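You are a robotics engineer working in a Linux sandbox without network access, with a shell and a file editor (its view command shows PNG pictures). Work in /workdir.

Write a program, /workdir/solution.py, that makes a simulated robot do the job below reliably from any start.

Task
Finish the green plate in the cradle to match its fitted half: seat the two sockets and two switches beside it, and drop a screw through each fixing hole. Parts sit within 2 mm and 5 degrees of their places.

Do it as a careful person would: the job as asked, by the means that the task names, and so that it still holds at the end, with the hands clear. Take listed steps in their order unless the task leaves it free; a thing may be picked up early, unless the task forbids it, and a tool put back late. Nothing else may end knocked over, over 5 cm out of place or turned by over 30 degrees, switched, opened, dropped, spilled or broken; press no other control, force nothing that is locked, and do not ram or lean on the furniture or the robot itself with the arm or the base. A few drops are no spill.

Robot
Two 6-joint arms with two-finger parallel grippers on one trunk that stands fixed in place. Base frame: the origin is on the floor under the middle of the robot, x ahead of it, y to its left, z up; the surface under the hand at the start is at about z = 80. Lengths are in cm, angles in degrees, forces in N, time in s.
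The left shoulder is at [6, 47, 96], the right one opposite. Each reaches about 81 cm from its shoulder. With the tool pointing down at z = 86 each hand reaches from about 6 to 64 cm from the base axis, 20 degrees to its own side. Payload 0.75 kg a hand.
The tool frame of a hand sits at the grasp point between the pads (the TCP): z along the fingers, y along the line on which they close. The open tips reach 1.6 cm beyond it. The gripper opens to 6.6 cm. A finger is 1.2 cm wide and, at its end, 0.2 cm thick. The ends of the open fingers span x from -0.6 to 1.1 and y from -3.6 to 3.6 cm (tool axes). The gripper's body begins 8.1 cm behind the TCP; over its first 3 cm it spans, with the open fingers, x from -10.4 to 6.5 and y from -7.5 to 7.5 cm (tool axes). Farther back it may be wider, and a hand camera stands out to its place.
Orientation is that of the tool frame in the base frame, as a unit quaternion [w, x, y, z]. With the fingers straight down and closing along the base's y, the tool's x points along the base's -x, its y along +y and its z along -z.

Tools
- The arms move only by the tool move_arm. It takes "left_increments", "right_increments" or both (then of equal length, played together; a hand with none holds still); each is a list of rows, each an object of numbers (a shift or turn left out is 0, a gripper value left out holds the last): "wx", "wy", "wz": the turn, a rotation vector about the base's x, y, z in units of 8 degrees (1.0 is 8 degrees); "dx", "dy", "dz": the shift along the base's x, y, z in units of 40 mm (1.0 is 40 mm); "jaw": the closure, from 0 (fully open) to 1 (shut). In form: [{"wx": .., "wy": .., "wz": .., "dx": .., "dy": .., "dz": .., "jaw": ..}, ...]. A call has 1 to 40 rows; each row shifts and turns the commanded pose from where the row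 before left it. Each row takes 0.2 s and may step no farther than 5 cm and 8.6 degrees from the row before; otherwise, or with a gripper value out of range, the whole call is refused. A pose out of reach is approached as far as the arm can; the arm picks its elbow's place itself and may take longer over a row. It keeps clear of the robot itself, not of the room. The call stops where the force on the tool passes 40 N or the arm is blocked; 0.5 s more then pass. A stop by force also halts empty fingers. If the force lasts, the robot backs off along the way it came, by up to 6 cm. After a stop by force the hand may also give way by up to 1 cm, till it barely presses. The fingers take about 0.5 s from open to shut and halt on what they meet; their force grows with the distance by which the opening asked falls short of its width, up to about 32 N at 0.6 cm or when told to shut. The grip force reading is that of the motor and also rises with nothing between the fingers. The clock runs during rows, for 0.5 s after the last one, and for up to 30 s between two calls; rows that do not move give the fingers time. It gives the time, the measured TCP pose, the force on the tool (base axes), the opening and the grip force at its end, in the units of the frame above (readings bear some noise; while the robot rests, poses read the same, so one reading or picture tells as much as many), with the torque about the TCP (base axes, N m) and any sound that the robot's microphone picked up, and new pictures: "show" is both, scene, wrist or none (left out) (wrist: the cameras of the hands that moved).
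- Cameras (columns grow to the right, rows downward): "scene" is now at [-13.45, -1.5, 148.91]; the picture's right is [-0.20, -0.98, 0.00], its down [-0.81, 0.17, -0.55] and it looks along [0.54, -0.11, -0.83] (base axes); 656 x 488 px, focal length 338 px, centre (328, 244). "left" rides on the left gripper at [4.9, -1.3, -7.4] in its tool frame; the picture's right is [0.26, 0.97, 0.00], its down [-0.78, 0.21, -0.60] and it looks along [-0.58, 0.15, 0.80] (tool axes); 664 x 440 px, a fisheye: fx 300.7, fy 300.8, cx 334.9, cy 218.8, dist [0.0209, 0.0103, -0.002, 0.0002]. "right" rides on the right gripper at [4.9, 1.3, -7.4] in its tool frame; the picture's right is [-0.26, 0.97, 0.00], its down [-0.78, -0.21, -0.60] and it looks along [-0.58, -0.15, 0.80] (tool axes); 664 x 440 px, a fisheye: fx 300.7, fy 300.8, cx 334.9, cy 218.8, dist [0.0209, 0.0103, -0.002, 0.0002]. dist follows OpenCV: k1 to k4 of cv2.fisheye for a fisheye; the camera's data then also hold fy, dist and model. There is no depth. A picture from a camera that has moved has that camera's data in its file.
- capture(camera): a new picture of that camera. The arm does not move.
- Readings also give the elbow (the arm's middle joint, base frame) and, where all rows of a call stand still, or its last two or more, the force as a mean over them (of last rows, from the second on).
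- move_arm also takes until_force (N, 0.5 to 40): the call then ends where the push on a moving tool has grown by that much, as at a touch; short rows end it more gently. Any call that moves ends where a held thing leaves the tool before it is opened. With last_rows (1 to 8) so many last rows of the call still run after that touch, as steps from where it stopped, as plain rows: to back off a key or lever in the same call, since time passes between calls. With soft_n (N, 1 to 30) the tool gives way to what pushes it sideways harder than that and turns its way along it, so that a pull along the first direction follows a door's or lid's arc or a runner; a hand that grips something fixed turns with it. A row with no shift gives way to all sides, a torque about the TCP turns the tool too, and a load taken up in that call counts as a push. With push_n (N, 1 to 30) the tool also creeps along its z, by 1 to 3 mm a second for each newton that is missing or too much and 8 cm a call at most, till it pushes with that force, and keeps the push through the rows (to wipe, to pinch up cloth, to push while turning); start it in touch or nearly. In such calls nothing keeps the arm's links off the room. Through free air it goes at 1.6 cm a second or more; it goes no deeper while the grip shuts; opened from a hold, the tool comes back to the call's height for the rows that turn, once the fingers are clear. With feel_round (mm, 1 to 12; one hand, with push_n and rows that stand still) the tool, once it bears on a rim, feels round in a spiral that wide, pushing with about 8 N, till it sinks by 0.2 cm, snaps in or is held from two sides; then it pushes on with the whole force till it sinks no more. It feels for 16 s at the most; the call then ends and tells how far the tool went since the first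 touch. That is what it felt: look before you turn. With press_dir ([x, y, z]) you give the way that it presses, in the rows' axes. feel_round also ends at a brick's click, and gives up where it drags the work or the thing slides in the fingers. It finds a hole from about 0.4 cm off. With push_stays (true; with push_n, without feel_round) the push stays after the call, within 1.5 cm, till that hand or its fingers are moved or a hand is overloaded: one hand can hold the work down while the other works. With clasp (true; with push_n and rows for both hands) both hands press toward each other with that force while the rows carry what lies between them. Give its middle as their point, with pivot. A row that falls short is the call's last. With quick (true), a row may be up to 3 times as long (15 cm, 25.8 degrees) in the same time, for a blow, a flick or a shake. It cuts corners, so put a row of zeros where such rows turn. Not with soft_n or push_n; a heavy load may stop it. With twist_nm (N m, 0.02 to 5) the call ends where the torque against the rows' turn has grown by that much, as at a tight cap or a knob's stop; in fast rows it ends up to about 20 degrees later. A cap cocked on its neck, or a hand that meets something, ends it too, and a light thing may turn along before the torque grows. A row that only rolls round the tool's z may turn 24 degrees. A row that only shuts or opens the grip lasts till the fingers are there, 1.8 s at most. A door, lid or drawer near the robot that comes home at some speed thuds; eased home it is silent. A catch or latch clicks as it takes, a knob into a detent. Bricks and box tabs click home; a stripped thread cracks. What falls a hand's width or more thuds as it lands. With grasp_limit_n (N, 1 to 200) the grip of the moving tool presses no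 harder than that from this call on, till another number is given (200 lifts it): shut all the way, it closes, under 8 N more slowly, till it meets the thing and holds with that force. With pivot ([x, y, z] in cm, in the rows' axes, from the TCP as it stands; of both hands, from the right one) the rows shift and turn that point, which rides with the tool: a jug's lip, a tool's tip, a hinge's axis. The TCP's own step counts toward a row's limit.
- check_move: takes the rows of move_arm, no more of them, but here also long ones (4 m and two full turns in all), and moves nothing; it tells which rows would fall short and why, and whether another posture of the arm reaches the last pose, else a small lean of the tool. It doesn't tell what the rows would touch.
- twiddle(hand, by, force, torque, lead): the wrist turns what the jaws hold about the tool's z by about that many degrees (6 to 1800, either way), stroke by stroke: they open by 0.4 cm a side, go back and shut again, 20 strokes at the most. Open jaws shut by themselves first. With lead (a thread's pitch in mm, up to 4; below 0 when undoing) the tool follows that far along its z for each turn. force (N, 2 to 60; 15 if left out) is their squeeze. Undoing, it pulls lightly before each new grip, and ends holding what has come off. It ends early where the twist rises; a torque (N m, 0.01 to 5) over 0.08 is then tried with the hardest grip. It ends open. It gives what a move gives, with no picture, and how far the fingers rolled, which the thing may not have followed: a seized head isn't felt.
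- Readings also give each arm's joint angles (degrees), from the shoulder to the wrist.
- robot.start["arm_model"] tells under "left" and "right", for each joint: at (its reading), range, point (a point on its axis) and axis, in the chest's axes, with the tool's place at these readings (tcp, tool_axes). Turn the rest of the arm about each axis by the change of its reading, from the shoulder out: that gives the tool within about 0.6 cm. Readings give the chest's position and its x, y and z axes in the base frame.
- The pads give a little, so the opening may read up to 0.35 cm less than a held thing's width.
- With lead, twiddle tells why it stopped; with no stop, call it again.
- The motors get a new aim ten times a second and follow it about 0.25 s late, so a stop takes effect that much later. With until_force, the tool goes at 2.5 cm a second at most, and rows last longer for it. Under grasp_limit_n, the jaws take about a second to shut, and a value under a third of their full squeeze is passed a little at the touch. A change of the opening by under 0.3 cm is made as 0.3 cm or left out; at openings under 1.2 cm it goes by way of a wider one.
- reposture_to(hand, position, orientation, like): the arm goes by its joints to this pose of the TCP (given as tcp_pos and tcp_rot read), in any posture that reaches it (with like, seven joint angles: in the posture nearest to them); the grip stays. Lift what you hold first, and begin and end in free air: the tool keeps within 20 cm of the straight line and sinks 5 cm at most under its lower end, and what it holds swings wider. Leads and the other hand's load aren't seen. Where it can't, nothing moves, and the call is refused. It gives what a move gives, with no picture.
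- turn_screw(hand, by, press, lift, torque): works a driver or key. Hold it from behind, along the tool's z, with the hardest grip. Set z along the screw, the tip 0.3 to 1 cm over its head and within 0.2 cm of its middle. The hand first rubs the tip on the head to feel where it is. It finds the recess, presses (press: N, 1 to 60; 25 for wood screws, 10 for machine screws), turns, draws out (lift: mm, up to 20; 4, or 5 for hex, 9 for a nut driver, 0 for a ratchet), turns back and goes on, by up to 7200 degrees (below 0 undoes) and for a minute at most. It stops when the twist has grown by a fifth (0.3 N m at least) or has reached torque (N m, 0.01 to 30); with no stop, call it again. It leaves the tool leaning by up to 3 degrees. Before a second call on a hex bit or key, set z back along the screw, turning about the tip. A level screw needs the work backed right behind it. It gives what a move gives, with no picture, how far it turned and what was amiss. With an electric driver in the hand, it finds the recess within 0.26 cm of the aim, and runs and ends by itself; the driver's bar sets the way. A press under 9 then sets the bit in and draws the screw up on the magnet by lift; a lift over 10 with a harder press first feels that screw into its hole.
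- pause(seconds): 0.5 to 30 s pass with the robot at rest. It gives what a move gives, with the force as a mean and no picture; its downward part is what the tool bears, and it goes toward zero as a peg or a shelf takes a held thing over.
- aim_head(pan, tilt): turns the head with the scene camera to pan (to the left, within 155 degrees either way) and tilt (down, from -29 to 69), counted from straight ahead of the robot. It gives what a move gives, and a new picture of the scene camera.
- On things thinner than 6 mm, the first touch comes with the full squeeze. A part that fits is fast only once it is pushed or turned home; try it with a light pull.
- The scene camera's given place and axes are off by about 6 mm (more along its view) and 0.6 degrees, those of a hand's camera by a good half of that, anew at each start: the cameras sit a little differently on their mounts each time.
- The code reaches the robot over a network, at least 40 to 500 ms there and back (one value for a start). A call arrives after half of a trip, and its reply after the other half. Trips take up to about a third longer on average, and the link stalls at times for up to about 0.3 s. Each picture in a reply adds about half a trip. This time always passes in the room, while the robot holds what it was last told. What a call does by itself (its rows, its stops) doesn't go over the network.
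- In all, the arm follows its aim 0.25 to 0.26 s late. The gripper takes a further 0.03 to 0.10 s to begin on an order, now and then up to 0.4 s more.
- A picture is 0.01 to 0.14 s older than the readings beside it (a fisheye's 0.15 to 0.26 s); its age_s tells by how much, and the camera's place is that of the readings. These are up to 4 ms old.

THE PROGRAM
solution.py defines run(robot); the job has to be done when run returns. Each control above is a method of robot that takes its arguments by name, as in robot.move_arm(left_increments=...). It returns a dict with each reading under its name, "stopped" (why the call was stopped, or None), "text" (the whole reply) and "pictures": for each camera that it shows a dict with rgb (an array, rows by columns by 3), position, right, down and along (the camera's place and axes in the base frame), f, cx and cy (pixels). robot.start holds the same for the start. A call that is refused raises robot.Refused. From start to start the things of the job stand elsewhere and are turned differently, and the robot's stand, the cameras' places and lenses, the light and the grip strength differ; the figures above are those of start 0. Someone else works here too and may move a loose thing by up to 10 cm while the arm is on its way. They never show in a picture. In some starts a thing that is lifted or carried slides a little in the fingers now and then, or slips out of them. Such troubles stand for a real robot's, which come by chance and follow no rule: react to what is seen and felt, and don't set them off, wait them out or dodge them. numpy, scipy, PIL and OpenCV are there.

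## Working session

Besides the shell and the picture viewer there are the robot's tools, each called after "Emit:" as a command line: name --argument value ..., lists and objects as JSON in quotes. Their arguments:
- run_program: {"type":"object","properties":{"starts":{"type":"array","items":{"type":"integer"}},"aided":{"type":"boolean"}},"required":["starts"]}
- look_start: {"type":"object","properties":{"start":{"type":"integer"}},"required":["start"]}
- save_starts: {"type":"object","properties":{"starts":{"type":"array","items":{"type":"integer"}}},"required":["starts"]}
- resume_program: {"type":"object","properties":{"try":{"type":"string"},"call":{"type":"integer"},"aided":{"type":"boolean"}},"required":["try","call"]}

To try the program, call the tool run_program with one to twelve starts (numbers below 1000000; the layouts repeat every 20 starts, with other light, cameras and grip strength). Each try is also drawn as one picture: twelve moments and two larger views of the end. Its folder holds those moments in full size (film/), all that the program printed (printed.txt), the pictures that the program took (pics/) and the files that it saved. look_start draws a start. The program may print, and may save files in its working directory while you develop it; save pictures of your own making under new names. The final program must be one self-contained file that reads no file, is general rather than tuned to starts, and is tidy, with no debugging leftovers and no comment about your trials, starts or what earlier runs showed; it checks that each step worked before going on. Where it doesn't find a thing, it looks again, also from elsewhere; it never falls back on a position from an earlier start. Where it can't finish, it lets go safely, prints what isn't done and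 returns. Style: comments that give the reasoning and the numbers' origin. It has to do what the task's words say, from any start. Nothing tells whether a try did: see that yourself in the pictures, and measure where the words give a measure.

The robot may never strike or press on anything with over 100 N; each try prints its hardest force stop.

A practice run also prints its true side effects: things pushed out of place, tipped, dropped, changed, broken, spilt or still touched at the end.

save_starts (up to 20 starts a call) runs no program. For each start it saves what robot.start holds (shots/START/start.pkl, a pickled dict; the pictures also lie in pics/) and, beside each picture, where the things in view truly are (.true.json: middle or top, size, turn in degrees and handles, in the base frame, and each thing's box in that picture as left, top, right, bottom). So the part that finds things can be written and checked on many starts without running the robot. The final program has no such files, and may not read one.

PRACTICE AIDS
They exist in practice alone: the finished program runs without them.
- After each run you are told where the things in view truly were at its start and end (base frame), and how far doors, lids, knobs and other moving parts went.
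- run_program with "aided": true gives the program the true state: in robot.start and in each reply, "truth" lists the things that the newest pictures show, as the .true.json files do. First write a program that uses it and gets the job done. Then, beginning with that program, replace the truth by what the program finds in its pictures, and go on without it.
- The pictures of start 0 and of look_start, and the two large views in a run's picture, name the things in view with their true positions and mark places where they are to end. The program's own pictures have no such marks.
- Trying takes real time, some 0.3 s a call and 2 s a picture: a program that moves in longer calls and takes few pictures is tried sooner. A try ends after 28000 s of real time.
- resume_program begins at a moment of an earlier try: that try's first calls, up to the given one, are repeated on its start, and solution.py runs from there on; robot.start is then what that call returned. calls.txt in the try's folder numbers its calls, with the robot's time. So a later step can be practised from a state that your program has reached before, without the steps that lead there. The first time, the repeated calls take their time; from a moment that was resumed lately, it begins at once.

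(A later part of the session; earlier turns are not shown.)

```bash
cd /workdir && cat src/m_parts.py src/p_spot_screws.py
```

```text
# ---------------------------------------------------------------- sockets and switches

class Part:
    def __init__(self, kind, T, score):
        self.kind, self.T, self.score, self.box = kind, T, score, part_box(kind)
        self.held = None                     # its pose in the hand frame
        self.sure = False                    # whether that is known well enough for the slot


def spot_parts(view, plate, centre, reach):
    """The loose parts in a picture, roughly: white patches of a part's shape with cloth round them."""
    found = []
    for kind, width in PART_WIDTH.items():
        def stencil(points):
            face, around = (within(points, 0 * X, PART_LENGTH + rim, width + rim) for rim in (0, 1.8))
            return [face - 0.7 * face.sum() * (around & ~face) / (around & ~face).sum()]
        found += [(score, kind, T) for score, T in find_shape([view], lambda view: [view.white], stencil, 4.6, centre,
                                                              reach, PART_TOP, range(0, 180, 6), 0.2, 0.55)]
    parts = []
    for score, kind, T in sorted(found, key=lambda match: -match[0]):
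        ring = view.project(apply(T, rectangle(np.zeros(3), PART_LENGTH + 3, PART_WIDTH[kind] + 3, 0.3, 0)[:, 0]))
        on_cloth = sample(view.magenta * view.free, ring).sum() > 0.2 * sample(view.free, ring).sum()
        if on_cloth and all(box_distance(T[:3, 3], at, box) > 0.6
                            for at, box in [(plate, CRADLE)] + [(part.T, part.box) for part in parts]):
            parts.append(Part(kind, T, score))
    return parts


def fit_held(view, kind, held):
    """A part's pose between the fingers, with view.T in the hand frame, or None.

    Flat pads let it only slide and pivot about the closing line. The fixing holes lie on a
    parallel to that line, so they tell the slide; the outline then tells the pivoting.
    """
    spots = grid_points((0, 0), 2.0, 0.03, 0)[..., [0, 2, 1]]
    ring = [held[:3, :3] @ turn(Z, 45 * k) @ X * 0.38 for k in range(8)]
    scores = np.min([darkness(view, spots + at) - np.max([darkness(view, spots + at + r) for r in ring], 0) / 2
                     for at in apply(held, [FIXING * X, -FIXING * X])], 0)
    scores = blur(scores, 2) - 0.1 * np.linalg.norm(spots, axis=-1)
    print("   holes", scores.max().round(2))  #DEV
    if scores.max() < 0.08:
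        return None
    held = shifted(held, spots.reshape(-1, 3)[np.argmax(scores)])
    fits = []
    for pitch in range(-50, 51, 5):
        T, _, count = fit_part(view, kind, nudged(held, [0, 0, 0, 0, np.radians(pitch), 0]),
                               stiffness((0.01, 0.05, 0.01), 0.1), (3, 2))
        fits.append((count - min(abs(pitch), 15), T))
    return max(fits, key=lambda fit: fit[0])[1]


def stands_for(T, other):
    """T or T turned end for end, whichever is nearer to the other pose."""
    return T if T[:3, 0] @ other[:3, 0] > 0 else T @ pose(turn(Z, 180))


class PartWork:
    """Seats the parts. Only the right arm reaches the slots, and only with the part held by
    its ends and the hand nearly upright; a part it cannot take so is first brought nearer."""

    def __init__(self, place):
        self.place = place

    def find(self):
        """The loose parts that are still wanted, by the head's camera, nearest first."""
        place = self.place
        place.park(place.left)
        place.park(place.right)
        for y in (12, -8, 30):
            parts = spot_parts(place.overview(apply(place.plate, y * Y)), place.plate, apply(place.plate, (y + 8) * Y), 30)
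            parts.sort(key=lambda part: np.linalg.norm(part.T[:3, 3] - apply(place.plate, 20 * Y)) / 200 - part.score)
            place.parts = []
            for kind in PART_WIDTH:
                place.parts += [part for part in parts if part.kind == kind][:[slot[0] for slot in place.empty].count(kind)]
            print("found", [(p.kind, round(float(p.score), 2), p.T[:2, 3].round(1).tolist()) for p in parts])  #DEV
            if place.parts:
                return sorted(place.parts, key=lambda part: np.linalg.norm(part.T[:3, 3] - place.right.chain.shoulder)
                              + 100 * (part.score < 0.68))
        raise Trouble("no loose part is in view")

    def seats(self, kind):
        """The next slot for this kind, and the poses that the part may have in it."""
        slot = next(slot for slot in self.place.empty if slot[0] == kind)
        return slot, [self.place.plate @ pose(turn(Z, yaw), (0, slot[1], FLANGE)) for yaw in (0, 180)]

    def choose_grasp(self, part, arms):
        """The arm, the hand's pose, and whether the part can go straight to its slot from there."""
        options = []
        for arm, side, tilt, lean in itertools.product(arms, (90, -90, 0, 180), (0, 12, -12, 24, -24, 34, -36, -46), (0, 9, -9)):
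            R = aimed(yaw_of(part.T) + side, tilt) @ turn(X, lean)
            may_seat = arm is self.place.right and abs(side) == 90 and abs(tilt) <= 24 and lean == 0
            # For the slot the fingertips end just under the flange, else well under it.
            T = pose(R, apply(part.T, -FLANGE / 2 * Z) + R[:, 2] * (0.38 if may_seat else 0.6))
            stretch = np.linalg.norm(apply(T, -21.5 * Z) - arm.chain.shoulder)
            cost = (abs(tilt) + 4 * abs(lean) + 100 * (not may_seat) + 8 * (abs(side) != 90) + 3 * max(stretch - 55, 0)
                    + 3 * R[:, 0] @ unit(T[:3, 3] - arm.chain.shoulder))
            if stretch < 61:
                options.append((cost, arm, T, may_seat))
        for _, arm, T, may_seat in sorted(options, key=lambda option: option[0]):
            if (self.place.clearance(T, arm.WIDE, part) > 0.4
                    and all(arm.posture(pose_) is not None for pose_ in (T, T @ pose(None, -5 * Z), shifted(T, 3 * Z)))):
                return arm, T, may_seat and all(arm.posture(shifted(seat @ inv(part.T) @ T, 4 * Z)) is not None
                                                for seat in self.seats(part.kind)[1])
        raise Trouble(f"no arm can take the {part.kind}")

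    def measure(self, view, part):
        """Finds the part anew in a close picture; it may have been moved. Tells whether it is there."""
        near = [found.T for found in spot_parts(view, self.place.plate, part.T[:3, 3], 11) if found.kind == part.kind]
        near = sorted(near, key=lambda T: np.linalg.norm(T[:3, 3] - part.T[:3, 3]))[:1]
        prior = stiffness((1, 1, 0.01), (0.1, 0.1, 10)) if view.located else stiffness((1, 1, 0.2), (1, 1, 10))
        fits = []
        for T in near + [part.T]:
            for yaw in (0, 90, 180, 270) if part.kind == "socket" else (0,):
                fits.append(fit_part(view, part.kind, T @ pose(turn(Z, yaw)), prior))
        holes = np.array(part_holes(part.kind)) * (1, 1, 0)
        T, share, count = max(fits, key=lambda fit: fit[2] * darkness(view, apply(fit[0], holes)).mean())
        print("  measure", part.kind, T[:3, 3].round(2), round(yaw_of(T), 1), round(share, 2), [f[2] for f in fits])  #DEV
        if share < 0.5 or count < 50:
            return False
        part.T = T if part.kind == "socket" else stands_for(T, part.T)
        return True

    def pick(self, part):
        place = self.place
        arm, grasp, direct = self.choose_grasp(part, (place.right, place.left))
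        print("pick", part.kind, arm.side, direct, (inv(part.T) @ grasp)[:3, :3].round(2).tolist())  #DEV
        if arm is place.left and not arm.sightings:
            place.cover(place.right, place.free_spots(part, arm)[0])
            place.park(place.right)
        place.cover(arm, part.T[:3, 3] - 2 * Z)
        arm.set_jaw(arm.WIDE)
        for _ in range(3):
            arm.travel(grasp @ pose(None, -5 * Z), PLATE_TOP + 3.5)
            expected = part.T
            if not self.measure(place.look(arm), part):
                raise Trouble(f"the {part.kind} is not where it was seen")
            if np.abs(between(stands_for(part.T, expected), expected) * [1, 1, 1, 0, 0, 8]).max() < 1.5:
                break
            arm, grasp, direct = self.choose_grasp(part, [arm])
        else:
            raise Trouble(f"the {part.kind} does not lie still")
        grasp = inv(part.T) @ stands_for(part.T, expected) @ inv(expected) @ grasp
        arm.line(part.T @ grasp @ pose(None, -2 * Z))
        expected = part.T
        if not self.measure(place.look(arm), part) or np.abs(between(part.T, expected) * [1, 1, 1, 0, 0, 8]).max() > 0.8:
            raise Trouble(f"the {part.kind} has moved")
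        arm.settle(part.T @ grasp @ pose(None, -1.3 * Z), (0.3, 0.2, 0.3), 0.7 * Z)
        arm.settle(part.T @ grasp, (0.2, 0.2, 0.1), 0.7 * Z)
        arm.grip(0, grasp_limit_n=200)
        width = PART_LENGTH if abs(grasp[0, 1]) > 0.7 else PART_WIDTH[part.kind]
        print("  gripped", arm.opening, width)  #DEV
        if not -0.6 < arm.opening - width < 0.3:
            raise Trouble(f"the fingers missed the {part.kind}")

        # While the part still stands on the table its height and level are known, which a
        # single picture tells only roughly.
        view = place.look(arm)
        centred = shifted(part.T, arm.hand[:3, 1] * -apply(inv(arm.hand), part.T[:3, 3])[1])
        part.T = fit_part(view, part.kind, centred, stiffness((0.1, 0.1, 0.003), (0.05, 0.3, 2)), (4, 2, 2))[0]
        part.held, part.sure, arm.holds = inv(arm.hand) @ part.T, True, part
        arm.line(shifted(arm.hand, 1.0 * Z), pace=0.7)
        return arm, direct

    def check_hold(self, arm, part):
        """Measures how the part sits in the fingers now, and gives the picture.

        A part that slides goes down by its weight. That much is taken from the picture, which
        is good to 0.3 mm across the line of sight and 1.5 mm along it; any other change
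        leaves the pose unsure.
        """
        view = self.place.look(arm)
        close = copy.copy(view)
        close.T = arm.mount
        seen = fit_held(close, part.kind, part.held) if arm.opening > 1 else None
        if seen is None:
            raise Trouble(f"the {part.kind} has slipped")
        change, down = between(part.held, seen), -part.held[:3, 2]
        sight = unit((seen[:3, 3] - close.eye) * (1, 0, 1))
        weight = np.diag([1, 0, 1]) / 0.03 ** 2 + np.outer(sight, sight) * (0.15 ** -2 - 0.03 ** -2)
        slide = down @ weight @ change[:3] / (down @ weight @ down + 0.2 ** -2)
        rest = change[:3] - slide * down
        part.sure &= rest @ weight @ rest < 12 and abs(change[4]) < np.radians(8)
        print("  hold", part.sure, (change * [1, 1, 1, 57, 57, 57]).round(2), "slide", round(slide, 2), "rest", round(rest @ weight @ rest, 1))  #DEV
        part.held = shifted(part.held, slide * down + rest - sight * (sight @ rest)) if part.sure else seen
        view.free = view.free * ~grown(hull_mask(view.lens, box_corners(inv(arm.mount) @ part.held, part.box)), 3)
        return view

    def set_down(self, arm, part):
        """Stands the part on a free spot, from which the right hand can take it anew."""
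        place = self.place
        for spot in place.free_spots(part, arm)[:60]:
            swing = bearing(spot - arm.chain.shoulder) - bearing(arm.hand[:3, 3] - arm.chain.shoulder)
            for extra in (0, 30, -30, 60, -60, 90, -90):
                goal = pose(turn(Z, yaw_of(arm.hand @ part.held) + swing + extra), spot + (PART_TOP - TABLE) * Z)
                hand = goal @ inv(part.held)
                if place.clearance(hand, arm.WIDE, part) > 0.5 and all(
                        arm.posture(shifted(hand, height * Z)) is not None for height in (0, 5)):
                    print("  stage", spot.round(1), extra)  #DEV
                    arm.travel(shifted(hand, 1.5 * Z), PLATE_TOP + 3.2)
                    self.check_hold(arm, part)
                    arm.settle(shifted(goal @ inv(part.held), 0.5 * Z), (0.5, 0.5, 0.2), Z, 2)
                    arm.line(shifted(goal @ inv(part.held), -0.1 * Z), pace=0.2, free=False)
                    arm.release(arm.WIDE)
                    return
        raise Trouble(f"the {part.kind} cannot be set down")

    def seat(self, arm, part):
        """Lowers the part into its slot: the terminals first, which have room, then the body,
        which has 1 mm a side. A body that meets the plate stops 1 cm over its seat; one that
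        goes in gets on till the fingertips meet the plate, and drops the rest when let go.
        Tells whether it went in."""
        place = self.place
        slot, seats = self.seats(part.kind)
        turned = 0 if part.kind == "socket" else int((seats[0] @ inv(part.held))[:3, 0] @ place.plate[:3, 1] > 0)

        def over(height):
            return shifted(self.seats(part.kind)[1][turned], height * Z) @ inv(part.held)

        def offset():
            return apply(inv(self.seats(part.kind)[1][0]), (arm.hand @ part.held)[:3, 3])
        arm.travel(over(3.0), PLATE_TOP + 3.5)
        for _ in range(4):
            place.fit_plate([self.check_hold(arm, part)], (5, 3, 2))
            if not part.sure:
                return False
            arm.settle(over(2.0), (0.12, 0.15, 0.25), 0.6 * Z)
            arm.settle(over(1.35), (0.07, 0.07, 0.15), 0.4 * Z)
            lowest = PLATE_TOP + 0.05 - apply(over(0), hand_points(arm.opening)[0])[:, 2].min()
            for height in (0.65, lowest):
                arm.line(over(max(height, lowest, 0.1)), pace=0.15, free=False)
                print("  down", offset().round(2), round(lowest, 2))  #DEV
                if offset()[2] > 0.9:
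                    break
            if offset()[2] < 0.7:
                arm.release(arm.WIDE)
                return True
            arm.line(shifted(arm.hand, (2.8 - offset()[2]) * Z), pace=0.5, free=False)
        return False

    def is_seated(self, view, slot):
        """Whether a picture shows the slot's part in its place: the task allows 2 mm and 5 degrees."""
        kind, y = slot
        seat = self.place.plate @ pose(None, (0, y, FLANGE))
        T, share, count = fit_part(view, kind, seat, stiffness((0.1, 0.1, 0.02), 1), (6, 3, 2))
        off = between(seat, T)
        print("  seated", (off * [1, 1, 1, 57, 57, 57]).round(2), round(share, 2), count)  #DEV
        return share > 0.55 and count > 40 and np.abs(off[:3]).max() < 0.2 and np.linalg.norm(off[3:]) < np.radians(5)

    def step(self):
        """Takes one part, and seats it or brings it to where it can be taken better."""
        part = self.find()[0]
        arm, direct = self.pick(part)
        slot = self.seats(part.kind)[0]
        if not (direct and self.seat(arm, part)):
            self.set_down(arm, part)
        elif self.is_seated(self.place.look(arm), slot):
            self.place.empty.remove(slot)
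            self.place.parts.remove(part)
        else:
            raise Trouble(f"the {part.kind} does not sit in its slot")


# ---------------------------------------------------------------- seeing screws

HEAD_RADIUS, SHANK_RADIUS = 0.28, 0.135
SHANK = 1.7                      # from the middle of the head to the tip


class Screw:
    """A screw: the middle of its head, and the direction from there to its tip."""
    box = np.array([[-0.1, -0.2, -0.2], [SHANK, 0.2, 0.2]])

    def __init__(self, head, axis, score):
        self.head, self.axis, self.score = head, axis, score
        self.lying = axis[2] > -0.5
        across = unit(np.cross(Z + 1e-6 * X, axis))
        self.T = pose(np.column_stack([axis, across, np.cross(axis, across)]), head)
        self.middle, self.tip = head + 0.8 * axis, head + SHANK * axis


def balanced(inside, around):
    """A stencil that counts for a shape and as much against the band round it."""
    band = around & ~inside
    return [inside - band * inside.sum() / band.sum()]


def find_heads(views, centre, reach, cell, least):
    """Standing screws whose heads are on the centre's level. A domed head's outline lies 0.07 lower."""
    def stencil(points):
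        radius = np.linalg.norm(points, axis=-1)
        return balanced(radius < HEAD_RADIUS, radius < 1.6 * HEAD_RADIUS)
    found = find_shape(views, lambda view: [view.steel], stencil, 0.48, centre, reach, centre[2] - 0.07, [0], cell, least)
    return [Screw(T[:3, 3] + 0.07 * Z, -Z, score) for score, T in found]


def find_lying(views, centre, reach, floor, yaws, cell, least):
    """Steel shapes of a screw that lies on this floor. It rests on head and tip, 5 degrees aslant."""
    def stencil(points):
        return balanced(*(within(points, 0 * X, 1.8 + rim, 0.25 + rim) | within(points, -0.8 * X, 0.2 + rim, 0.52 + rim)
                          for rim in (0, 0.36)))
    found = find_shape(views, lambda view: [view.gleam], stencil, 1.2, centre, reach, floor + 0.22, yaws, cell, least)
    return [Screw(apply(T, (-0.8, 0, 0.06)), T[:3, :3] @ turn(Y, 5) @ X, score) for score, T in found]


def focused(views, screw):
    """The screw where the pictures agree best: a lying one by its turn, a standing one by its height."""
    if screw.lying:
        yaws = bearing(screw.axis) + np.r_[-12:13:3, 168:193:3]
        return (find_lying(views, screw.middle, 0.4, screw.head[2] - HEAD_RADIUS, yaws, 0.03, 0) or [screw])[0]
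    best = (find_heads(views, screw.head, 0.3, 0.03, 0) or [screw])[0]
    for step in (0.9, 0.9, 0.4, 0.2, 0.1, 0.05):
        near = [found for way in (Z, -Z) for found in find_heads(views, best.head + step * way, 0.1 + step, 0.03, 0.2)]
        best = max([best] + near, key=lambda found: found.score)
    return best


def spot_screws(views, place, centre, reach):
    """The loose screws in these pictures. Tacks and the screws that hold block and cradle
    down look the same from above, but do not stand proud."""
    found = []
    for height in (SHANK, SHANK + 0.8, SHANK + 1.8):      # on the cloth, in one of the block's holes, on the block
        found += find_heads(views, np.r_[centre[:2], TABLE + height], reach, 0.08, 0.33)
    for level in (TABLE, BLOCK_TOP):
        found += [screw for screw in find_lying(views, centre, reach, level, range(0, 360, 10), 0.08, 0.25) if place.floor(screw.head) == level]
    # The table goes on for 2.8 cm beyond the magenta, under a dark hem and a wooden strip.
    found = [focused(views, screw) for screw, inland in zip(found, place.cloth.inland([screw.middle for screw in found]))
             if inland > -2.2 and box_distance(screw.head, place.plate, CRADLE + [0 * Z, 5 * Z]) > 0]
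    screws = []
    for screw in sorted(found, key=lambda screw: -screw.score):
        proud = screw.lying or 0.4 < screw.head[2] - place.floor(screw.head) < SHANK + 0.25
        if proud and screw.score > 0.35 and all(box_distance(screw.head, other.T, other.box) > 0.3 for other in screws):
            screws.append(screw)
    return screws


def hole_state(view, plate, slot, x):
    """Whether a seated part's fixing hole is "empty" (a dark dot), "filled" (a grey disc as wide
    as a head, not only as hole or shank) or has a screw "stuck" in it. None if it is hidden."""
    seat = plate @ pose(None, (0, slot[1], FLANGE))
    at = apply(fit_part(view, slot[0], seat, stiffness((0.1, 0.1, 0.001), (0.01, 0.01, 1)), (5, 3, 2))[0], x * X)
    ring = at + np.array([turn(Z, a) @ X * 0.3 for a in range(0, 360, 30)])
    if sample(view.free, view.project(ring)).min() < 1:
        return None
    across = unit(np.cross(Z, at - view.eye))
    steps = np.arange(-0.4, 0.41, 0.02)
    profile = np.max([darkness(view, at + np.outer(steps, across) + h * Z) for h in (0, 0.05, 0.1, 0.15, 0.2)], 0)
    width = np.ptp(steps[profile >= 0.35 * profile.max()])
    middle, around = darkness(view, [at])[0], darkness(view, ring).max()
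    print("  state", slot[1], x, "middle", round(float(middle), 2), "around", round(float(around), 2), "width", round(width, 2))  #DEV
    if middle > 0.4 and around < 0.4 * middle:
        return "empty"
    return "filled" if width > 0.44 else "stuck"


def fit_held_screw(views, mount, screw):
    """The screw between the fingers, in the hand frame, from pictures with a socket behind it.

    It mirrors what is round it, so it is told only as the shape that is neither white nor
    strongly coloured in any picture; that also takes out the socket's holes and most shadow.
    """
    view = copy.copy(views[0])
    view.T = mount
    fingers = finger_mask(view.lens, mount, view.opening)
    near = (np.linalg.norm(view.lens.pixels - view.project(screw.head), axis=-1) < 70) & ~fingers
    whites = [np.percentile(one.low[near], 85) for one in views]
    light = np.max([one.low / white for one, white in zip(views, whites)], 0)
    colour = np.max([(one.high - one.low) / white for one, white in zip(views, whites)], 0)
    light = np.float32(np.where(fingers, 1, blur(light, 0.5)))
    light /= cv2.morphologyEx(light, cv2.MORPH_CLOSE, disc(9)) + 0.01
    light = cv2.morphologyEx(light, cv2.MORPH_OPEN, np.ones((1, 7)))       # a lit shank is dark at its rims only
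    solid = ramp(light, 0.9, 0.75) * ramp(blur(colour, 0.7), 0.28, 0.15)
    used = near & (np.abs(view.eye[1] + 10.5 * view.lens.all_rays @ mount[1, :3]) < 0.7)
    uv, solid = view.lens.pixels[used], 2 * solid[used] - 1

    def best_of(start, shifts, pitches, leans):
        across = unit(np.cross(Y, start.head - view.eye))
        found = []
        for shift, pitch, lean in itertools.product(shifts, pitches, leans):
            head = start.head + shift * across
            axis = unit(turn(Y, pitch) @ start.axis + np.radians(lean) * Y)
            ends = np.array([head, head + (SHANK - SHANK_RADIUS) * axis])
            (a, b), scale = view.project(ends), view.lens.f[0] / np.linalg.norm(ends - view.eye, axis=1)
            along = np.clip((uv - a) @ (b - a) / ((b - a) @ (b - a) + 1e-9), 0, 1)
            shank = np.linalg.norm(uv - a - np.outer(along, b - a), axis=1) - SHANK_RADIUS * scale[1]
            flat = np.hypot(np.cos(np.radians(angle(axis, head - view.eye))), 0.5)
            cap = np.linalg.norm((uv - a) / (1, min(flat, 1)), axis=1) - HEAD_RADIUS * scale[0]
            score = ramp(np.minimum(shank, cap), 0.7, -0.7) @ solid
            found.append((score - 30 * np.linalg.norm(head - screw.head) - 0.1 * angle(axis, screw.axis), head, axis))
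        score, head, axis = max(found, key=lambda match: match[0])
        return Screw(head, axis, score)
    rough = best_of(screw, (-0.4, -0.2, 0, 0.2, 0.4), range(-72, 73, 6), (-10, -5, 0, 5, 10))
    return best_of(rough, np.linspace(-0.15, 0.15, 11), range(-10, 11), (-3, -1.5, 0, 1.5, 3))
```

```bash
cd /workdir && cat src/q_screws.py src/z_job.py; cat mk.py dev/rec.py dev/t_full.py dev/state.py lib.py ed.py
```

```text
# ---------------------------------------------------------------- the screws

class ScrewWork:
    """Drops the screws in, with the right hand. A screw is held by its head, where it can
    pivot about the closing line under a push of 1 to 2 N at its tip."""
    SLANT = 20                   # degrees toward the camera at which the tip shows clear of the fingers
    CARRY = FACE + 3.0           # the fingertips' height on the way

    def __init__(self, place):
        self.place, self.arm = place, place.right
        self.open = [(slot, x) for slot in SLOTS for x in (FIXING, -FIXING)]
        self.held = None                     # the screw that is held, in the hand frame
        self.searches = 0

    def spot(self, views):
        place = self.place
        place.screws = spot_screws(views, place, apply(place.plate, (-1, -21, 0)), 28)
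        print("screws", [(round(float(s.score), 2), int(s.lying), s.head.round(1).tolist()) for s in place.screws])  #DEV

    def search(self):
        """Looks the table over anew, each time from other sides and a little farther."""
        place, views = self.place, []
        self.searches += 1
        spread = 1 + 0.15 * min(self.searches, 3)
        self.arm.set_jaw(self.arm.WIDE)
        for x, y in place.ROUND:
            target = apply(place.plate, (x if x < 0 else x * spread + 3, (y + 15) * spread - 15, TABLE - PLATE_TOP))
            T = place.lookout(self.arm, target, 18, (0, 50, -50)[self.searches % 3])
            if T is not None:
                self.arm.travel(T, place.HIGH - 1)
                views.append(place.look(self.arm))
                if views[-1].located:
                    place.cloth.add(views[-1])
        self.spot(views)

    def choose_grasp(self, screw):
        """The hand's pose and opening. A lying screw is taken across its length with the
        fingertips on the table, a standing one from any side and at the slant that suits the hole."""
        arm, options, floor = self.arm, [], self.place.floor(screw.head)
        outward = bearing(screw.head - arm.chain.shoulder)
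        yaws = bearing(screw.axis) + np.array([0, 180]) if screw.lying else outward + np.arange(-150, 151, 15)
        for yaw, tilt, aside in itertools.product(yaws, range(-30, 31, 10), (0.1, 0.3, -0.25, 0.4, -0.42)):
            for variant in (0, 12, -12) if screw.lying else (0.55, 0.3):
                R = aimed(yaw, tilt)
                if screw.lying:
                    R = turn(screw.axis, variant) @ R
                    T = pose(R, screw.head - aside * R[:, 0] - Z)
                    cost = 0.3 * angle(R.T @ screw.axis, turn(Y, self.SLANT) @ Z)
                else:
                    T = pose(R, screw.head - R @ (aside, 0, -variant))
                    cost = abs(tilt + self.SLANT) + 15 * (tilt > 0) + abs(yaw - outward) / 15 + 60 * (0.55 - variant)
                T[2, 3] = max(T[2, 3], floor + (0.06 if screw.lying else 0.18) + 0.5 * abs(R[2, 0]) + 0.4 * abs(R[2, 1]))
                depth = -apply(inv(T), screw.head)[2]
                options.append((cost + 200 * max(0.2 - depth, 0) + 200 * max(abs(aside) - 0.2, 0), T))
        best = np.inf, None, None
        for cost, T in sorted(options, key=lambda option: option[0]):
            for opening, extra in ((1.6, 0), (1.25, 8)):
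                if cost + extra < best[0]:
                    room = self.place.clearance(T, opening, screw, floor)
                    total = cost + extra + 150 * max(0.6 - room, 0)
                    if room > 0.02 and total < best[0] and all(arm.posture(shifted(T, h * Z)) is not None for h in (0, 4)):
                        best = total, T, opening
        if best[1] is None:
            raise Trouble("the fingers have no room at a screw")
        print("grasp", screw.head.round(2), screw.lying, "cost", round(best[0]), best[2], "axis", (best[1][:3, :3].T @ screw.axis).round(2), "room", round(self.place.clearance(best[1], best[2], screw, floor), 2))  #DEV
        return best[1:]

    def pick(self, screw):
        place, arm = self.place, self.arm
        place.screws.remove(screw)
        grasp, opening = self.choose_grasp(screw)
        arm.set_jaw(3.0)
        arm.travel(shifted(grasp, max(2.2, FACE + 0.6 - grasp[2, 3]) * Z), self.CARRY)
        view = place.look(arm)
        seen = [focused([view], screw)] if screw.lying else find_heads([view], screw.head, 0.4, 0.02, 0)
        print("  seen", [(round(float(s.score), 2), (s.head - screw.head).round(2), round(angle(s.axis, screw.axis))) for s in seen[:1]])  #DEV
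        if not seen or seen[0].score < 0.3 or np.linalg.norm(seen[0].head - screw.head) > 0.35:
            raise Trouble("a screw is not where it was seen")
        grasp = shifted(grasp, seen[0].head - screw.head)
        arm.set_jaw(opening)
        arm.settle(shifted(grasp, max(1.1, TABLE + 2.3 - grasp[2, 3]) * Z), (0.12, 0.12, 0.2), 0.5 * Z)
        if screw.lying:
            arm.settle(shifted(grasp, 0.3 * Z), (0.12, 0.12, 0.15), 0.5 * Z)
            arm.line(shifted(grasp, -0.1 * Z), pace=0.15, free=False)
        else:
            arm.settle(grasp, (0.13, 0.1, 0.1), 0.3 * Z, 4)
        arm.grip(0, grasp_limit_n=200)
        hand = inv(arm.hand)
        self.held = Screw(apply(hand, seen[0].head) * (1, 0, 1), unit(hand[:3, :3] @ screw.axis * (1, 0, 1)), 0)
        print("  gripped", arm.opening, apply(hand, seen[0].head).round(2))  #DEV
        arm.holds = screw
        self.check_grip()
        arm.line(shifted(arm.hand, 2.0 * Z), pace=0.3, free=False)

    def check_grip(self):
        """The pads give a little: a head reads 0.43, the shank under 0.2."""
        if not 0.3 < self.arm.opening < 0.65:
            raise Trouble("the fingers do not hold a screw's head")

    def slant(self):
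        return np.degrees(np.arctan2(self.held.axis[0], self.held.axis[2]))

    def hangs_well(self):
        """At less slant the head hides the tip; at more the picture does not tell the slant."""
        return -3 < self.slant() < 29

    def straighten(self):
        """Pivots the held screw to the right slant against a side of the block.

        The hand tilts till the screw points down at the wood, and sets the tip on it. The head
        then swings up about the tip, so that this need not slide, while the hand tilts back.
        """
        place, arm, head = self.place, self.arm, self.held.head
        way = np.sign(self.slant() - self.SLANT)
        options = []
        for out, along, start in itertools.product((X, -X, Y, -Y), (0, 0.6, -0.6), (30, 40, 50, 58)):
            if place.block is None:
                break
            tip = apply(place.block, (out + along * np.cross(Z, out)) * BLOCK[1] + SHANK_RADIUS * out - 0.9 * Z)
            out = place.block[:3, :3] @ out

            def at(off_plumb, slant):
                R = aimed(bearing(way * out), way * off_plumb - slant)
                return pose(R, tip + turn(np.cross(Z, out), off_plumb) @ Z * (SHANK - SHANK_RADIUS) - R @ head)
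            # The arm gives way by as much as 6 degrees of the swing.
            swing = [at(*pair) for pair in np.linspace((start, self.slant()), (12, self.SLANT - 6 * way), 4)]
            path = [shifted(swing[0], 0.9 * out + 3 * Z), shifted(swing[0], 0.7 * out), *swing, shifted(swing[-1], out + 2.5 * Z)]
            near = min([np.linalg.norm((other.middle - tip - out)[:2]) for other in place.screws], default=9)
            if near > 2.5 and min(place.clearance(T, 0.5) for T in path) > 0.1:
                postures = [arm.posture(T) for T in path]
                if all(q is not None for q in postures):
                    strain = max(np.abs(q[3:] - (0, 1.2, 0)).sum() for q in postures)
                    options.append((strain + abs(along) + start / 20, path))
        if not options:
            raise Trouble("there is no free side of the block to turn the screw against")
        path = min(options, key=lambda option: option[0])[1]
        print("  straighten from", round(self.slant()), "tilt", round(angle(path[2][:3, 2], -Z)), "at", apply(inv(place.block), path[2][:3, 3]).round(1), len(options))  #DEV
        arm.travel(path[0], self.CARRY)
        place.look(arm)
        arm.settle(path[1], (0.2, 0.3, 0.2), 0.5 * Z, 3)
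        arm.line(*path[2:-1], pace=0.8, free=False)
        arm.line(path[-1], free=False)
        self.held = Screw(head, turn(Y, self.SLANT) @ Z, 0)

    def plumb(self, tip):
        """The hand's pose at which the held screw hangs plumb with its tip there."""
        R = aimed(bearing(tip - self.arm.chain.shoulder), -self.slant())
        R = cv2.Rodrigues(np.cross(R @ self.held.axis, -Z))[0] @ R
        return pose(R, tip - R @ self.held.tip)

    def measure(self, slot):
        """Measures how the screw sits in the fingers, before the face of the nearer socket."""
        place, arm, views = self.place, self.arm, []
        y = min((y for kind, y in SLOTS if kind == "socket"), key=lambda y: abs(y - slot[1]))
        for aside, distance in ((-0.45, 3.0), (0.45, 1.8)):
            backdrop = apply(place.plate, (0.3, y + aside, FLANGE))
            T = self.plumb(backdrop)
            T = shifted(T, distance * unit((T @ arm.mount)[:3, 3] - backdrop))
            if views or np.linalg.norm(T[:3, 3] - arm.hand[:3, 3]) < 7:
                arm.line(T)
            else:
                arm.travel(T, self.CARRY)
            self.check_grip()
            views.append(place.look(arm))
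        before = self.held  #DEV
        self.held = fit_held_screw(views, arm.mount, self.held)
        print("  held", self.place.robot.n, self.held.head.round(2), "slant", round(self.slant(), 1), "lean", round(57 * self.held.axis[1], 1), "score", round(self.held.score), "tip moved", (self.held.tip - before.tip).round(2))  #DEV
        HELD.append((views, arm.mount, before, self.held))  #DEV

    def insert(self, slot, x):
        """Pecks at the hole till the tip goes in, and tells whether it did.

        The rounded tip draws the loose part under it from 1.2 mm off. Each push goes only 3 mm
        beyond where the tip is (2 N), so that a miss hardly pivots the screw.
        """
        place, arm = self.place, self.arm
        seat = place.plate @ pose(None, (0, slot[1], FLANGE))
        under = apply(seat, x * X)

        def tip():
            return apply(arm.hand, self.held.tip)
        arm.line(self.plumb(under + 1.3 * Z))
        view = place.look(arm)
        view.free = view.free * ~grown(hull_mask(view.lens, box_corners(inv(arm.mount) @ self.held.T, Screw.box)), 1)
        T, share, _ = fit_part(view, slot[0], seat, stiffness((0.1, 0.1, 0.001), (0.01, 0.01, 1)), (5, 3, 2))
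        target = apply(T if share > 0.4 else seat, x * X)
        print("  hole", (target - under).round(2), round(share, 2))  #DEV
        for _ in range(2):
            arm.settle(self.plumb(target + 0.35 * Z), (0.08, 0.07, 0.15), 0.4 * Z, 4)
            arm.line(self.plumb(target - 0.25 * Z), pace=0.12, free=False)
            depth, gain = FACE - tip()[2], 1
            print("  peck", self.place.robot.n, (tip() - target).round(2))  #DEV
            while 0.03 < depth < 0.75 and gain > 0.07:
                aim = under if depth > 0.2 else target
                arm.line(self.plumb(aim - min(depth + 0.33, 0.95) * Z), pace=0.12, free=False)
                depth, gain = FACE - tip()[2], FACE - tip()[2] - depth
                print("    on", (tip() - target).round(2))  #DEV
            if depth > 0.72:
                return True
            arm.line(shifted(arm.hand, (depth + 0.8) * Z), pace=0.3, free=False)
        return False

    def press_home(self, slot, x):
        """Taps a screw that has stuck on its way down with the shut fingers, by 2 N at a time."""
        arm = self.arm
        head = apply(self.place.plate, (x, slot[1], FLANGE + 0.25))
        T = pose(aimed(bearing(head - arm.chain.shoulder)), head)
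        arm.set_jaw(0)
        arm.travel(shifted(T, 2.2 * Z), self.CARRY)
        arm.settle(shifted(T, 1.5 * Z), (0.15, 0.08, 0.2), 0.5 * Z)
        for _ in range(6):
            height = arm.hand[2, 3] - head[2]
            if height > 0.15:
                arm.line(shifted(T, (height - 0.35) * Z), pace=0.12, free=False)
        arm.release(3.0, 2.5)

    def step(self):
        """Brings one screw into the next open hole; the standing ones go first, as they are in the way."""
        place, arm = self.place, self.arm
        if not place.screws:
            self.search()
        if not place.screws:
            raise Trouble("no loose screw is in view")
        self.pick(min(place.screws, key=lambda screw: screw.lying - screw.head[2] / 10 - min(screw.score, 0.5) * 10))
        slot, x = self.open[0]
        for _ in range(6):
            if not self.hangs_well():
                self.straighten()
            self.measure(slot)
            if self.hangs_well() and self.insert(slot, x):
                break
        else:
            raise Trouble("a screw does not go into its hole")
        arm.release(1.6, 2.5)
        state = hole_state(place.look(arm), place.plate, slot, x)
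        if state == "stuck":
            self.press_home(slot, x)
            state = hole_state(place.look(arm), place.plate, slot, x)
        if state == "empty":
            raise Trouble("the screw is not in its hole")
        self.open.pop(0)

    def set_down(self):
        """Lays the held screw on a free spot, from which it can be taken anew."""
        place, arm = self.place, self.arm
        spot = place.free_spots(arm.holds, arm)[0]
        T = pose(aimed(bearing(spot - arm.chain.shoulder)), spot + 2.2 * Z)
        arm.travel(T, self.CARRY)
        arm.line(shifted(T, (TABLE + 0.15 - min(apply(T, self.held.tip)[2], T[2, 3] - 0.2)) * Z), pace=0.4, free=False)
        arm.release(3.0)


# ---------------------------------------------------------------- the job

class Job:
    def __init__(self, robot):
        self.place = Workplace(robot)
        self.parts, self.screws = PartWork(self.place), ScrewWork(self.place)
        self.troubles = Trouble, robot.Refused

    def persist(self, step, left, allowed):
        """Repeats a step till nothing is left for it, or it has failed so often."""
        for _ in range(3 * allowed):
            if not left:
                return
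            checkpoint(self)  #DEV
            try:
                step()
            except self.troubles as trouble:
                say(self.place.robot.n, str(trouble)[-75:])  #DEV
                self.free_hands()
                allowed -= 1
                if allowed == 0:
                    raise
                print(f"Trying again: {trouble}.")
        raise Trouble("the work does not get on")

    def free_hands(self):
        """Sets down what a hand still holds, and lifts the hands clear."""
        for arm in (self.place.left, self.place.right):
            if arm.opening < 0.1:
                arm.holds = None
            rise = PLATE_TOP + 3 - arm.hand[2, 3]
            if arm.holds is None and arm.jaw == 1:
                arm.release(arm.opening + 1.2, max(rise, 0.5))
            elif rise > 0:
                arm.line(shifted(arm.hand, rise * Z), pace=0.7, free=False)
            try:
                if isinstance(arm.holds, Part):
                    self.parts.set_down(arm, arm.holds)
                elif arm.holds is not None:
                    self.screws.set_down()
            except self.troubles as trouble:
                print(f"Letting go: {trouble}.")
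                say(self.place.robot.n, "letting go", str(trouble)[-75:])  #DEV
                arm.release(arm.opening + 1.2)

    def do(self):
        self.screws.spot(self.place.survey())
        self.work()

    def work(self):
        self.persist(self.parts.step, self.place.empty, 5)
        self.persist(self.screws.step, self.screws.open, 5)
        self.place.park(self.place.right)
# builds solution.py from src/ plus an optional dev tail
import glob,sys
s=''.join(open(f).read() for f in sorted(glob.glob('src/*.py')))
for f in sys.argv[1:]: s+='\n\n'+open(f).read()
open('solution.py','w').write(s)
compile(s,'s','exec')
import pickle, time, traceback
np.set_printoptions(precision=3,suppress=True,linewidth=200)
class Recorder:
    def __init__(s,robot):
        s.r=robot;s.start=robot.start;s.Refused=robot.Refused;s.log=[('start',{},s.slim(robot.start))];s.truth=robot.start.get('truth',[]);s.n=0
    def slim(s,r):
        r=dict(r);r['pictures']={k:{**p,'rgb':cv2.imencode('.png',np.asarray(p['rgb'],np.uint8),[cv2.IMWRITE_PNG_COMPRESSION,1])[1]} for k,p in r.get('pictures',{}).items()};return r
    def __getattr__(s,name):
        def f(**kw):
            r=getattr(s.r,name)(**kw);s.n+=1;s.log.append((name,kw,s.slim(r)));s.truth=r.get('truth',[]);return r
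        return f
def run(robot):
    if type(robot).__name__=='Replay': return main(robot)
    R=Recorder(robot);t=time.process_time()
    try: main(R)
    except Exception: traceback.print_exc()
    finally: pickle.dump(R.log,open('rec.pkl','wb'));print('cpu',round(time.process_time()-t))
import builtins
_LOG=open('log.txt','w') if __name__!='lib' else None
def print(*a,**k):
    builtins.print(*a,**k,file=_LOG,flush=True)
say=builtins.print
HELD=[]
def checkpoint(J):
    R=J.place.robot
    print('=====',R.n,len(J.place.empty),len(J.screws.open))
    if CKPT and type(R).__name__=='Replay' and R.n in CKPT: dump((J.place,J),f'/workdir/st/{R.name}_{R.n}.pkl')
CKPT=globals().get('CKPT',())
def verdict(J):
    R=J.place.robot;W=J.place
    W.overview(apply(W.plate,-10*Y));T=list(R.truth)
    W.right.set_jaw(6.6);W.right.travel(W.lookout(W.right,apply(W.plate,-7*Y),15),W.HIGH);W.picture(W.right);T+=R.truth
    pl=[t for t in T if t['name']=='half-fitted plate'][0];P=inv(pose(turn(Z,pl['yaw']+90),[*pl['centre'][:2],PLATE_TOP]))
    bad=[]
    for kind,y in SLOTS:
        ok=[t for t in T if kind in t['name'] and np.abs(apply(P,t['centre'])-(0,y,-.55 if kind=='socket' else -.37)).max()<.21 and t['tilt']<4 and abs((t['yaw']-pl['yaw']+90)%(360 if kind=='socket' else 180)-90)<5]
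        if not ok: bad.append((kind,y))
        for x in (FIXING,-FIXING):
            s=[apply(P,t['centre'])[2].round(2) for t in T if t['name']=='fixing screw' and np.abs(apply(P,t['centre'])[:2]-(x,y)).max()<.3]
            print('screw',kind,y,x,s)
            if not s or s[0]>-.1: bad.append((x,y,s[:1]))
    say('VERDICT','OK' if not bad else (len(bad),bad[:2]))
def main(robot):
    global J
    J=Job(robot)
    try: J.do()
    except Trouble as e: say('gave up',robot.n,e)
    if robot.truth: verdict(J)
import pickle,gzip
class _P(pickle.Pickler):
    def persistent_id(s,o):
        if isinstance(o,type) and globals().get(o.__name__) is o and o.__module__ in (__name__,'builtins','lib','__main__') and not hasattr(__import__('builtins'),o.__name__): return ('class',o.__name__)
        if type(o).__name__ in ('Recorder','Replay'): return ('robot',None)
        if isinstance(o,np.ndarray) and o.dtype==np.float32 and o.ndim==3 and o.shape[2]==3 and o.shape[0]>400: return ('img',cv2.imencode('.png',o.astype(np.uint8))[1].tobytes())
def dump(o,name):
    W=o[0]
    for v in W.cloth.views:
        for k in ('high','low','green','white','magenta'): v.__dict__.pop(k,None)
    with gzip.open(name,'wb',1) as f: _P(f).dump(o)
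def load(name,robot):
    class U(pickle.Unpickler):
        def persistent_load(s,p):
            if p[0]=='class': return globals()[p[1]]
            if p[0]=='img': return cv2.imdecode(np.frombuffer(p[1],np.uint8),1).astype(np.float32)
            return robot
    with gzip.open(name,'rb') as f: return U(f).load()
import glob,pickle,time,sys,os
for _f in sorted(glob.glob('/workdir/src/*.py')): exec(compile(open(_f).read(),_f,'exec'))
np.set_printoptions(precision=3,suppress=True,linewidth=200)
def save(n,im): cv2.imwrite(n,np.clip(im,0,255).astype(np.uint8)[...,::-1] if im.ndim==3 else np.clip(im,0,255).astype(np.uint8))
def d6(d): return np.r_[d[:3],np.degrees(d[3:])].round(2)
def ortho(v,x0,x1,y0,y1,z,c):
    g=np.dstack(np.meshgrid(np.arange(y0,y1,c),np.arange(x0,x1,c)))
    return sample(v.rgb,v.project(np.dstack([g[...,1],g[...,0],np.full(g.shape[:2],z)])))
def cal(n=47):
    L=pickle.load(open('runs/006_start0/log.pkl','rb'))[:n]
    lens={s:Lens([d for d in L if d['side']==s][0]['pictures'][s]) for s in ('left','right')}
    V=[]
    for d,T in zip(L,pickle.load(open('cal/T.pkl','rb'))):
        v=View(d['pictures'][d['side']],lens[d['side']]);v.T=T;v.d=d;v.pattern,v.is_cloth=cloth_pattern(v);V.append(v)
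    return V
def grid(im,x0,y0,c,step=1):
    im=np.ascontiguousarray(im)
    for k in range(-100,100,step):
        u=int(round((k-y0)/c));v=int(round((k-x0)/c))
        if 0<=u<im.shape[1]: im[:8,u]=0;cv2.putText(im,str(k),(u+2,18),0,.35,(0,0,0))
        if 0<=v<im.shape[0]: im[v,:8]=0;cv2.putText(im,str(k),(9,v+4),0,.35,(0,0,0))
    return im
def tiles(items,cols,size=400,out='m.png'):
    T=[]
    for it in items:
        im,(u,v),r=it[:3]
        M=np.array([[2*r/size,0,u-r+r/size],[0,2*r/size,v-r+r/size]])
        t=cv2.warpAffine(np.asarray(im,np.float32),M,(size,size),flags=cv2.INTER_CUBIC|cv2.WARP_INVERSE_MAP)
        if t.ndim==2: t=np.dstack([t]*3)
        t=np.ascontiguousarray(np.clip(t,0,255).astype(np.uint8))
        if len(it)>3: cv2.putText(t,str(it[3]),(3,14),0,.5,(0,0,0),3);cv2.putText(t,str(it[3]),(3,14),0,.5,(255,255,0))
        for pts,col in zip(it[4:],[(255,0,0),(0,0,255),(0,255,255)]):
            for p in np.reshape(pts,(-1,2)):
                q=(p-[u-r,v-r])*size/(2*r)-.5
                if np.abs(q).max()<5000: cv2.circle(t,(int(q[0]*16),int(q[1]*16)),20,col,-1,cv2.LINE_AA,4)
        T.append(t)
    while len(T)%cols: T.append(T[0]*0)
    save(out,np.vstack([np.hstack(T[i:i+cols]) for i in range(0,len(T),cols)]))
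from scipy.optimize import least_squares
def fitpar(model,x,views,reaches=(5,3,2,2),f=.4):
    """model(x,view)-> list of (image,world outline,contrast,free)"""
    x=np.array(x,float)
    for r in reaches:
        M=[[find_edges(v,im,o,r,c,fr) for im,o,c,fr in model(x,v)] for v in views]
        def res(x):
            return np.concatenate([((m[0]-v.project(o[:,0]))*m[1]).sum(1)[m[3]] for v,Ms in zip(views,M) for m,(im,o,c,fr) in zip(Ms,model(x,v))])
        s=least_squares(res,x,loss='cauchy',f_scale=f,max_nfev=10);x=s.x
    print('n',len(s.fun),'med',np.median(np.abs(s.fun)))
    return x
def tool(d,s):
    q=d[s+'_tcp_rot'];return pose(Rotation.from_quat([*q[1:],q[0]]).as_matrix(),d[s+'_tcp_pos'])
class Done(BaseException): pass
class Replay:
    replaying=True
    class Refused(Exception): pass
    def __init__(s,d):
        s.log=pickle.load(open(glob.glob(f'/workdir/runs/{d}*/rec.pkl')[0],'rb'));s.n=0;s.start=s.get(0);s.truth=s.start.get('truth',[])
    def get(s,n):
        r=dict(s.log[n][2]);r['pictures']={k:{**p,'rgb':cv2.imdecode(p['rgb'],1)} for k,p in r['pictures'].items()};return r
    def __getattr__(s,name):
        def f(**kw):
            s.n+=1
            if s.n>=len(s.log) or s.log[s.n][0]!=name: raise Done(f'{s.n} {name}')
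            r=s.get(s.n);s.truth=r.get('truth',[]);return r
        return f
import io,contextlib
def truths(R,name,upto=None):
    T=[]
    for n,k,r in R.log[:upto]:
        for t in r.get('truth',[]):
            if t['name']==name and all(np.linalg.norm(np.subtract(t['centre'],u['centre']))>.4 for u in T): T.append(t)
    return T
def quiet(): return contextlib.redirect_stdout(io.StringIO())
def sight_tile(view,T,S,label,r=120,c=None):
    good,bad=[],[]
    for v,im,o,con,fr in S:
        o=placed(T,o);uv,ac,seen,found=find_edges(v,im,o,2,con,fr);p=v.project(o[:,0]);ok=found&(np.linalg.norm(uv-p,axis=1)<1)
        good+=list(p[ok]);bad+=list(p[seen&~ok])
    return (view.rgb,view.project(T[None,:3,3])[0] if c is None else c,r,label,bad,good)
def play(d,tail,hook=None):
    R=Replay(d);g=globals();g['R']=R;exec(open(tail).read(),g)
    try:
        with quiet(): main(R)
    except (Done,Trouble) as e: print('end',repr(e))
say=lambda *a:print(*a,file=sys.stderr)
def surveyed(d):
    global R,J,W
    R=Replay(d);J=Job(R);W=J.place
    with quiet(): V=W.survey();J.screws.spot(V)
    return V
def sub(f,old,new,n=1):
    f='/workdir/src/'+f+'.py' if '/' not in f else f
    s=open(f).read()
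    assert s.count(old)>=1,('missing',f,old[:60])
    assert n==0 or s.count(old)==n,('count',s.count(old),old[:60])
    open(f,'w').write(s.replace(old,new))
def cut(f,a,b,new):
    f='/workdir/src/'+f+'.py' if '/' not in f else f
    s=open(f).read();i=s.index(a);j=len(s) if b is None else s.index(b,i+1)
    open(f,'w').write(s[:i]+new+s[j:])
```

```bash
cd /workdir && ls runs | tail -30; ls st | head -60; ls shots; du -sh runs st shots; cat t.py; cat svl.py; ls runs/019_start40* runs/019_start40*/film
```

```text
012_start24
012_start26
012_start28
012_start34
012_start38
013_start21
013_start22
014_start21
015_start21
016_start21
017_start20
017_start21
017_start22
017_start23
018_start20
018_start21
018_start22
018_start23
019_start40
019_start41
019_start43
019_start44
019_start45
019_start46
019_start47
019_start48
019_start49
019_start50
019_start51
019_start52
013_21_61.pkl
held_018_start21.pkl
held_018_start22.pkl
hold21.pkl
hold22.pkl
s20.pkl
s21.pkl
s22.pkl
s23.pkl
s24.pkl
s26.pkl
s28.pkl
s34.pkl
s38.pkl
sv_018_20_31.pkl
sv_018_21_31.pkl
sv_018_22_31.pkl
sv_018_23_31.pkl
sv_019_40_31.pkl
sv_019_41_31.pkl
sv_019_45_31.pkl
sv_019_49_31.pkl
sv_019_51_31.pkl
sv_019_51_363.pkl
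sv_019_51_408.pkl
sv_019_52_31.pkl
sv_019_52_395.pkl
0
1
10
11
12
13
14
15
16
17
18
19
2
3
4
5
6
7
8
9
2.1G	runs
491M	st
80M	shots
exec(open('svl.py').read())
it=[]
for f in sorted(glob.glob('st/sv_*')):
    V,W,T=load_sv(f)
    F=[s for s in find_lying(V,apply(W.plate,(-1,-21,0)),28,TABLE,range(0,360,10),.08,.2) if W.floor(s.head)==TABLE]
    F=[focused(V,s) for s,i in zip(F,W.cloth.inland([s.middle for s in F])) if i>-2.2]
    good=[(round(float(s.score),2),round(float(np.linalg.norm((s.middle-t['at'])[:2])),2)) for s in F for t in T if t['tilt']>60 and np.linalg.norm(s.middle-t['at'])<.6]
    bad=[(round(float(s.score),2),apply(inv(W.plate),s.middle)[:2].round().tolist()) for s in F if all(np.linalg.norm(s.middle-t['at'])>.6 for t in T if t['tilt']>60)]
    print(f[10:-4],sum(t['tilt']>60 for t in T),good,'bad',sorted(bad)[::-1][:5])
    for t in T:
        if t['tilt']>60:
            g=grid_points(t['at'],1.5,.03,80.22)
            near=[s for s in F if np.linalg.norm(s.middle-t['at'])<.6]
            it.append((laid_out(V,lambda v:cv2.split(v.rgb),g),(50,50),50,f[10:-4],[(s.head-t['at'])[:2]/.03+50 for s in near]))
            it.append((laid_out(V,lambda v:[v.gleam],g)[...,0]*255,(50,50),50,t['centre']))
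tiles(it,8,220)
exec(open('lib.py').read())
import gzip
def load_sv(f):
    o=pickle.load(gzip.open(f));ims=[cv2.imdecode(b,1) for b in o['rgb']];lens=Lens({**o['pic'],'rgb':ims[0]});V=[]
    for im,T,fr in zip(ims,o['T'],o['free']):
        v=View({**o['pic'],'rgb':im},lens);v.T=T;v.free=np.float32(cv2.imdecode(fr,0));V.append(v)
    W=Workplace.__new__(Workplace);W.plate,W.block=o['plate'],o['block'];W.cloth=Cloth();W.cloth.weight=np.float32(o['cloth'][1]);W.cloth.sum=np.float32(o['cloth'][0])*W.cloth.weight;W.parts=[];W.screws=[];W.empty=[]
    return V,W,o['truth']
runs/019_start40:
calls.txt
film
film.png
log.txt
pics
printed.txt
rec.pkl
solution.py

runs/019_start40/film:
00_0s.png
01_40s.png
02_82s.png
03_153s.png
04_210s.png
05_291s.png
06_351s.png
07_449s.png
08_594s.png
09_732s.png
10_856s.png
11_940s.png
```

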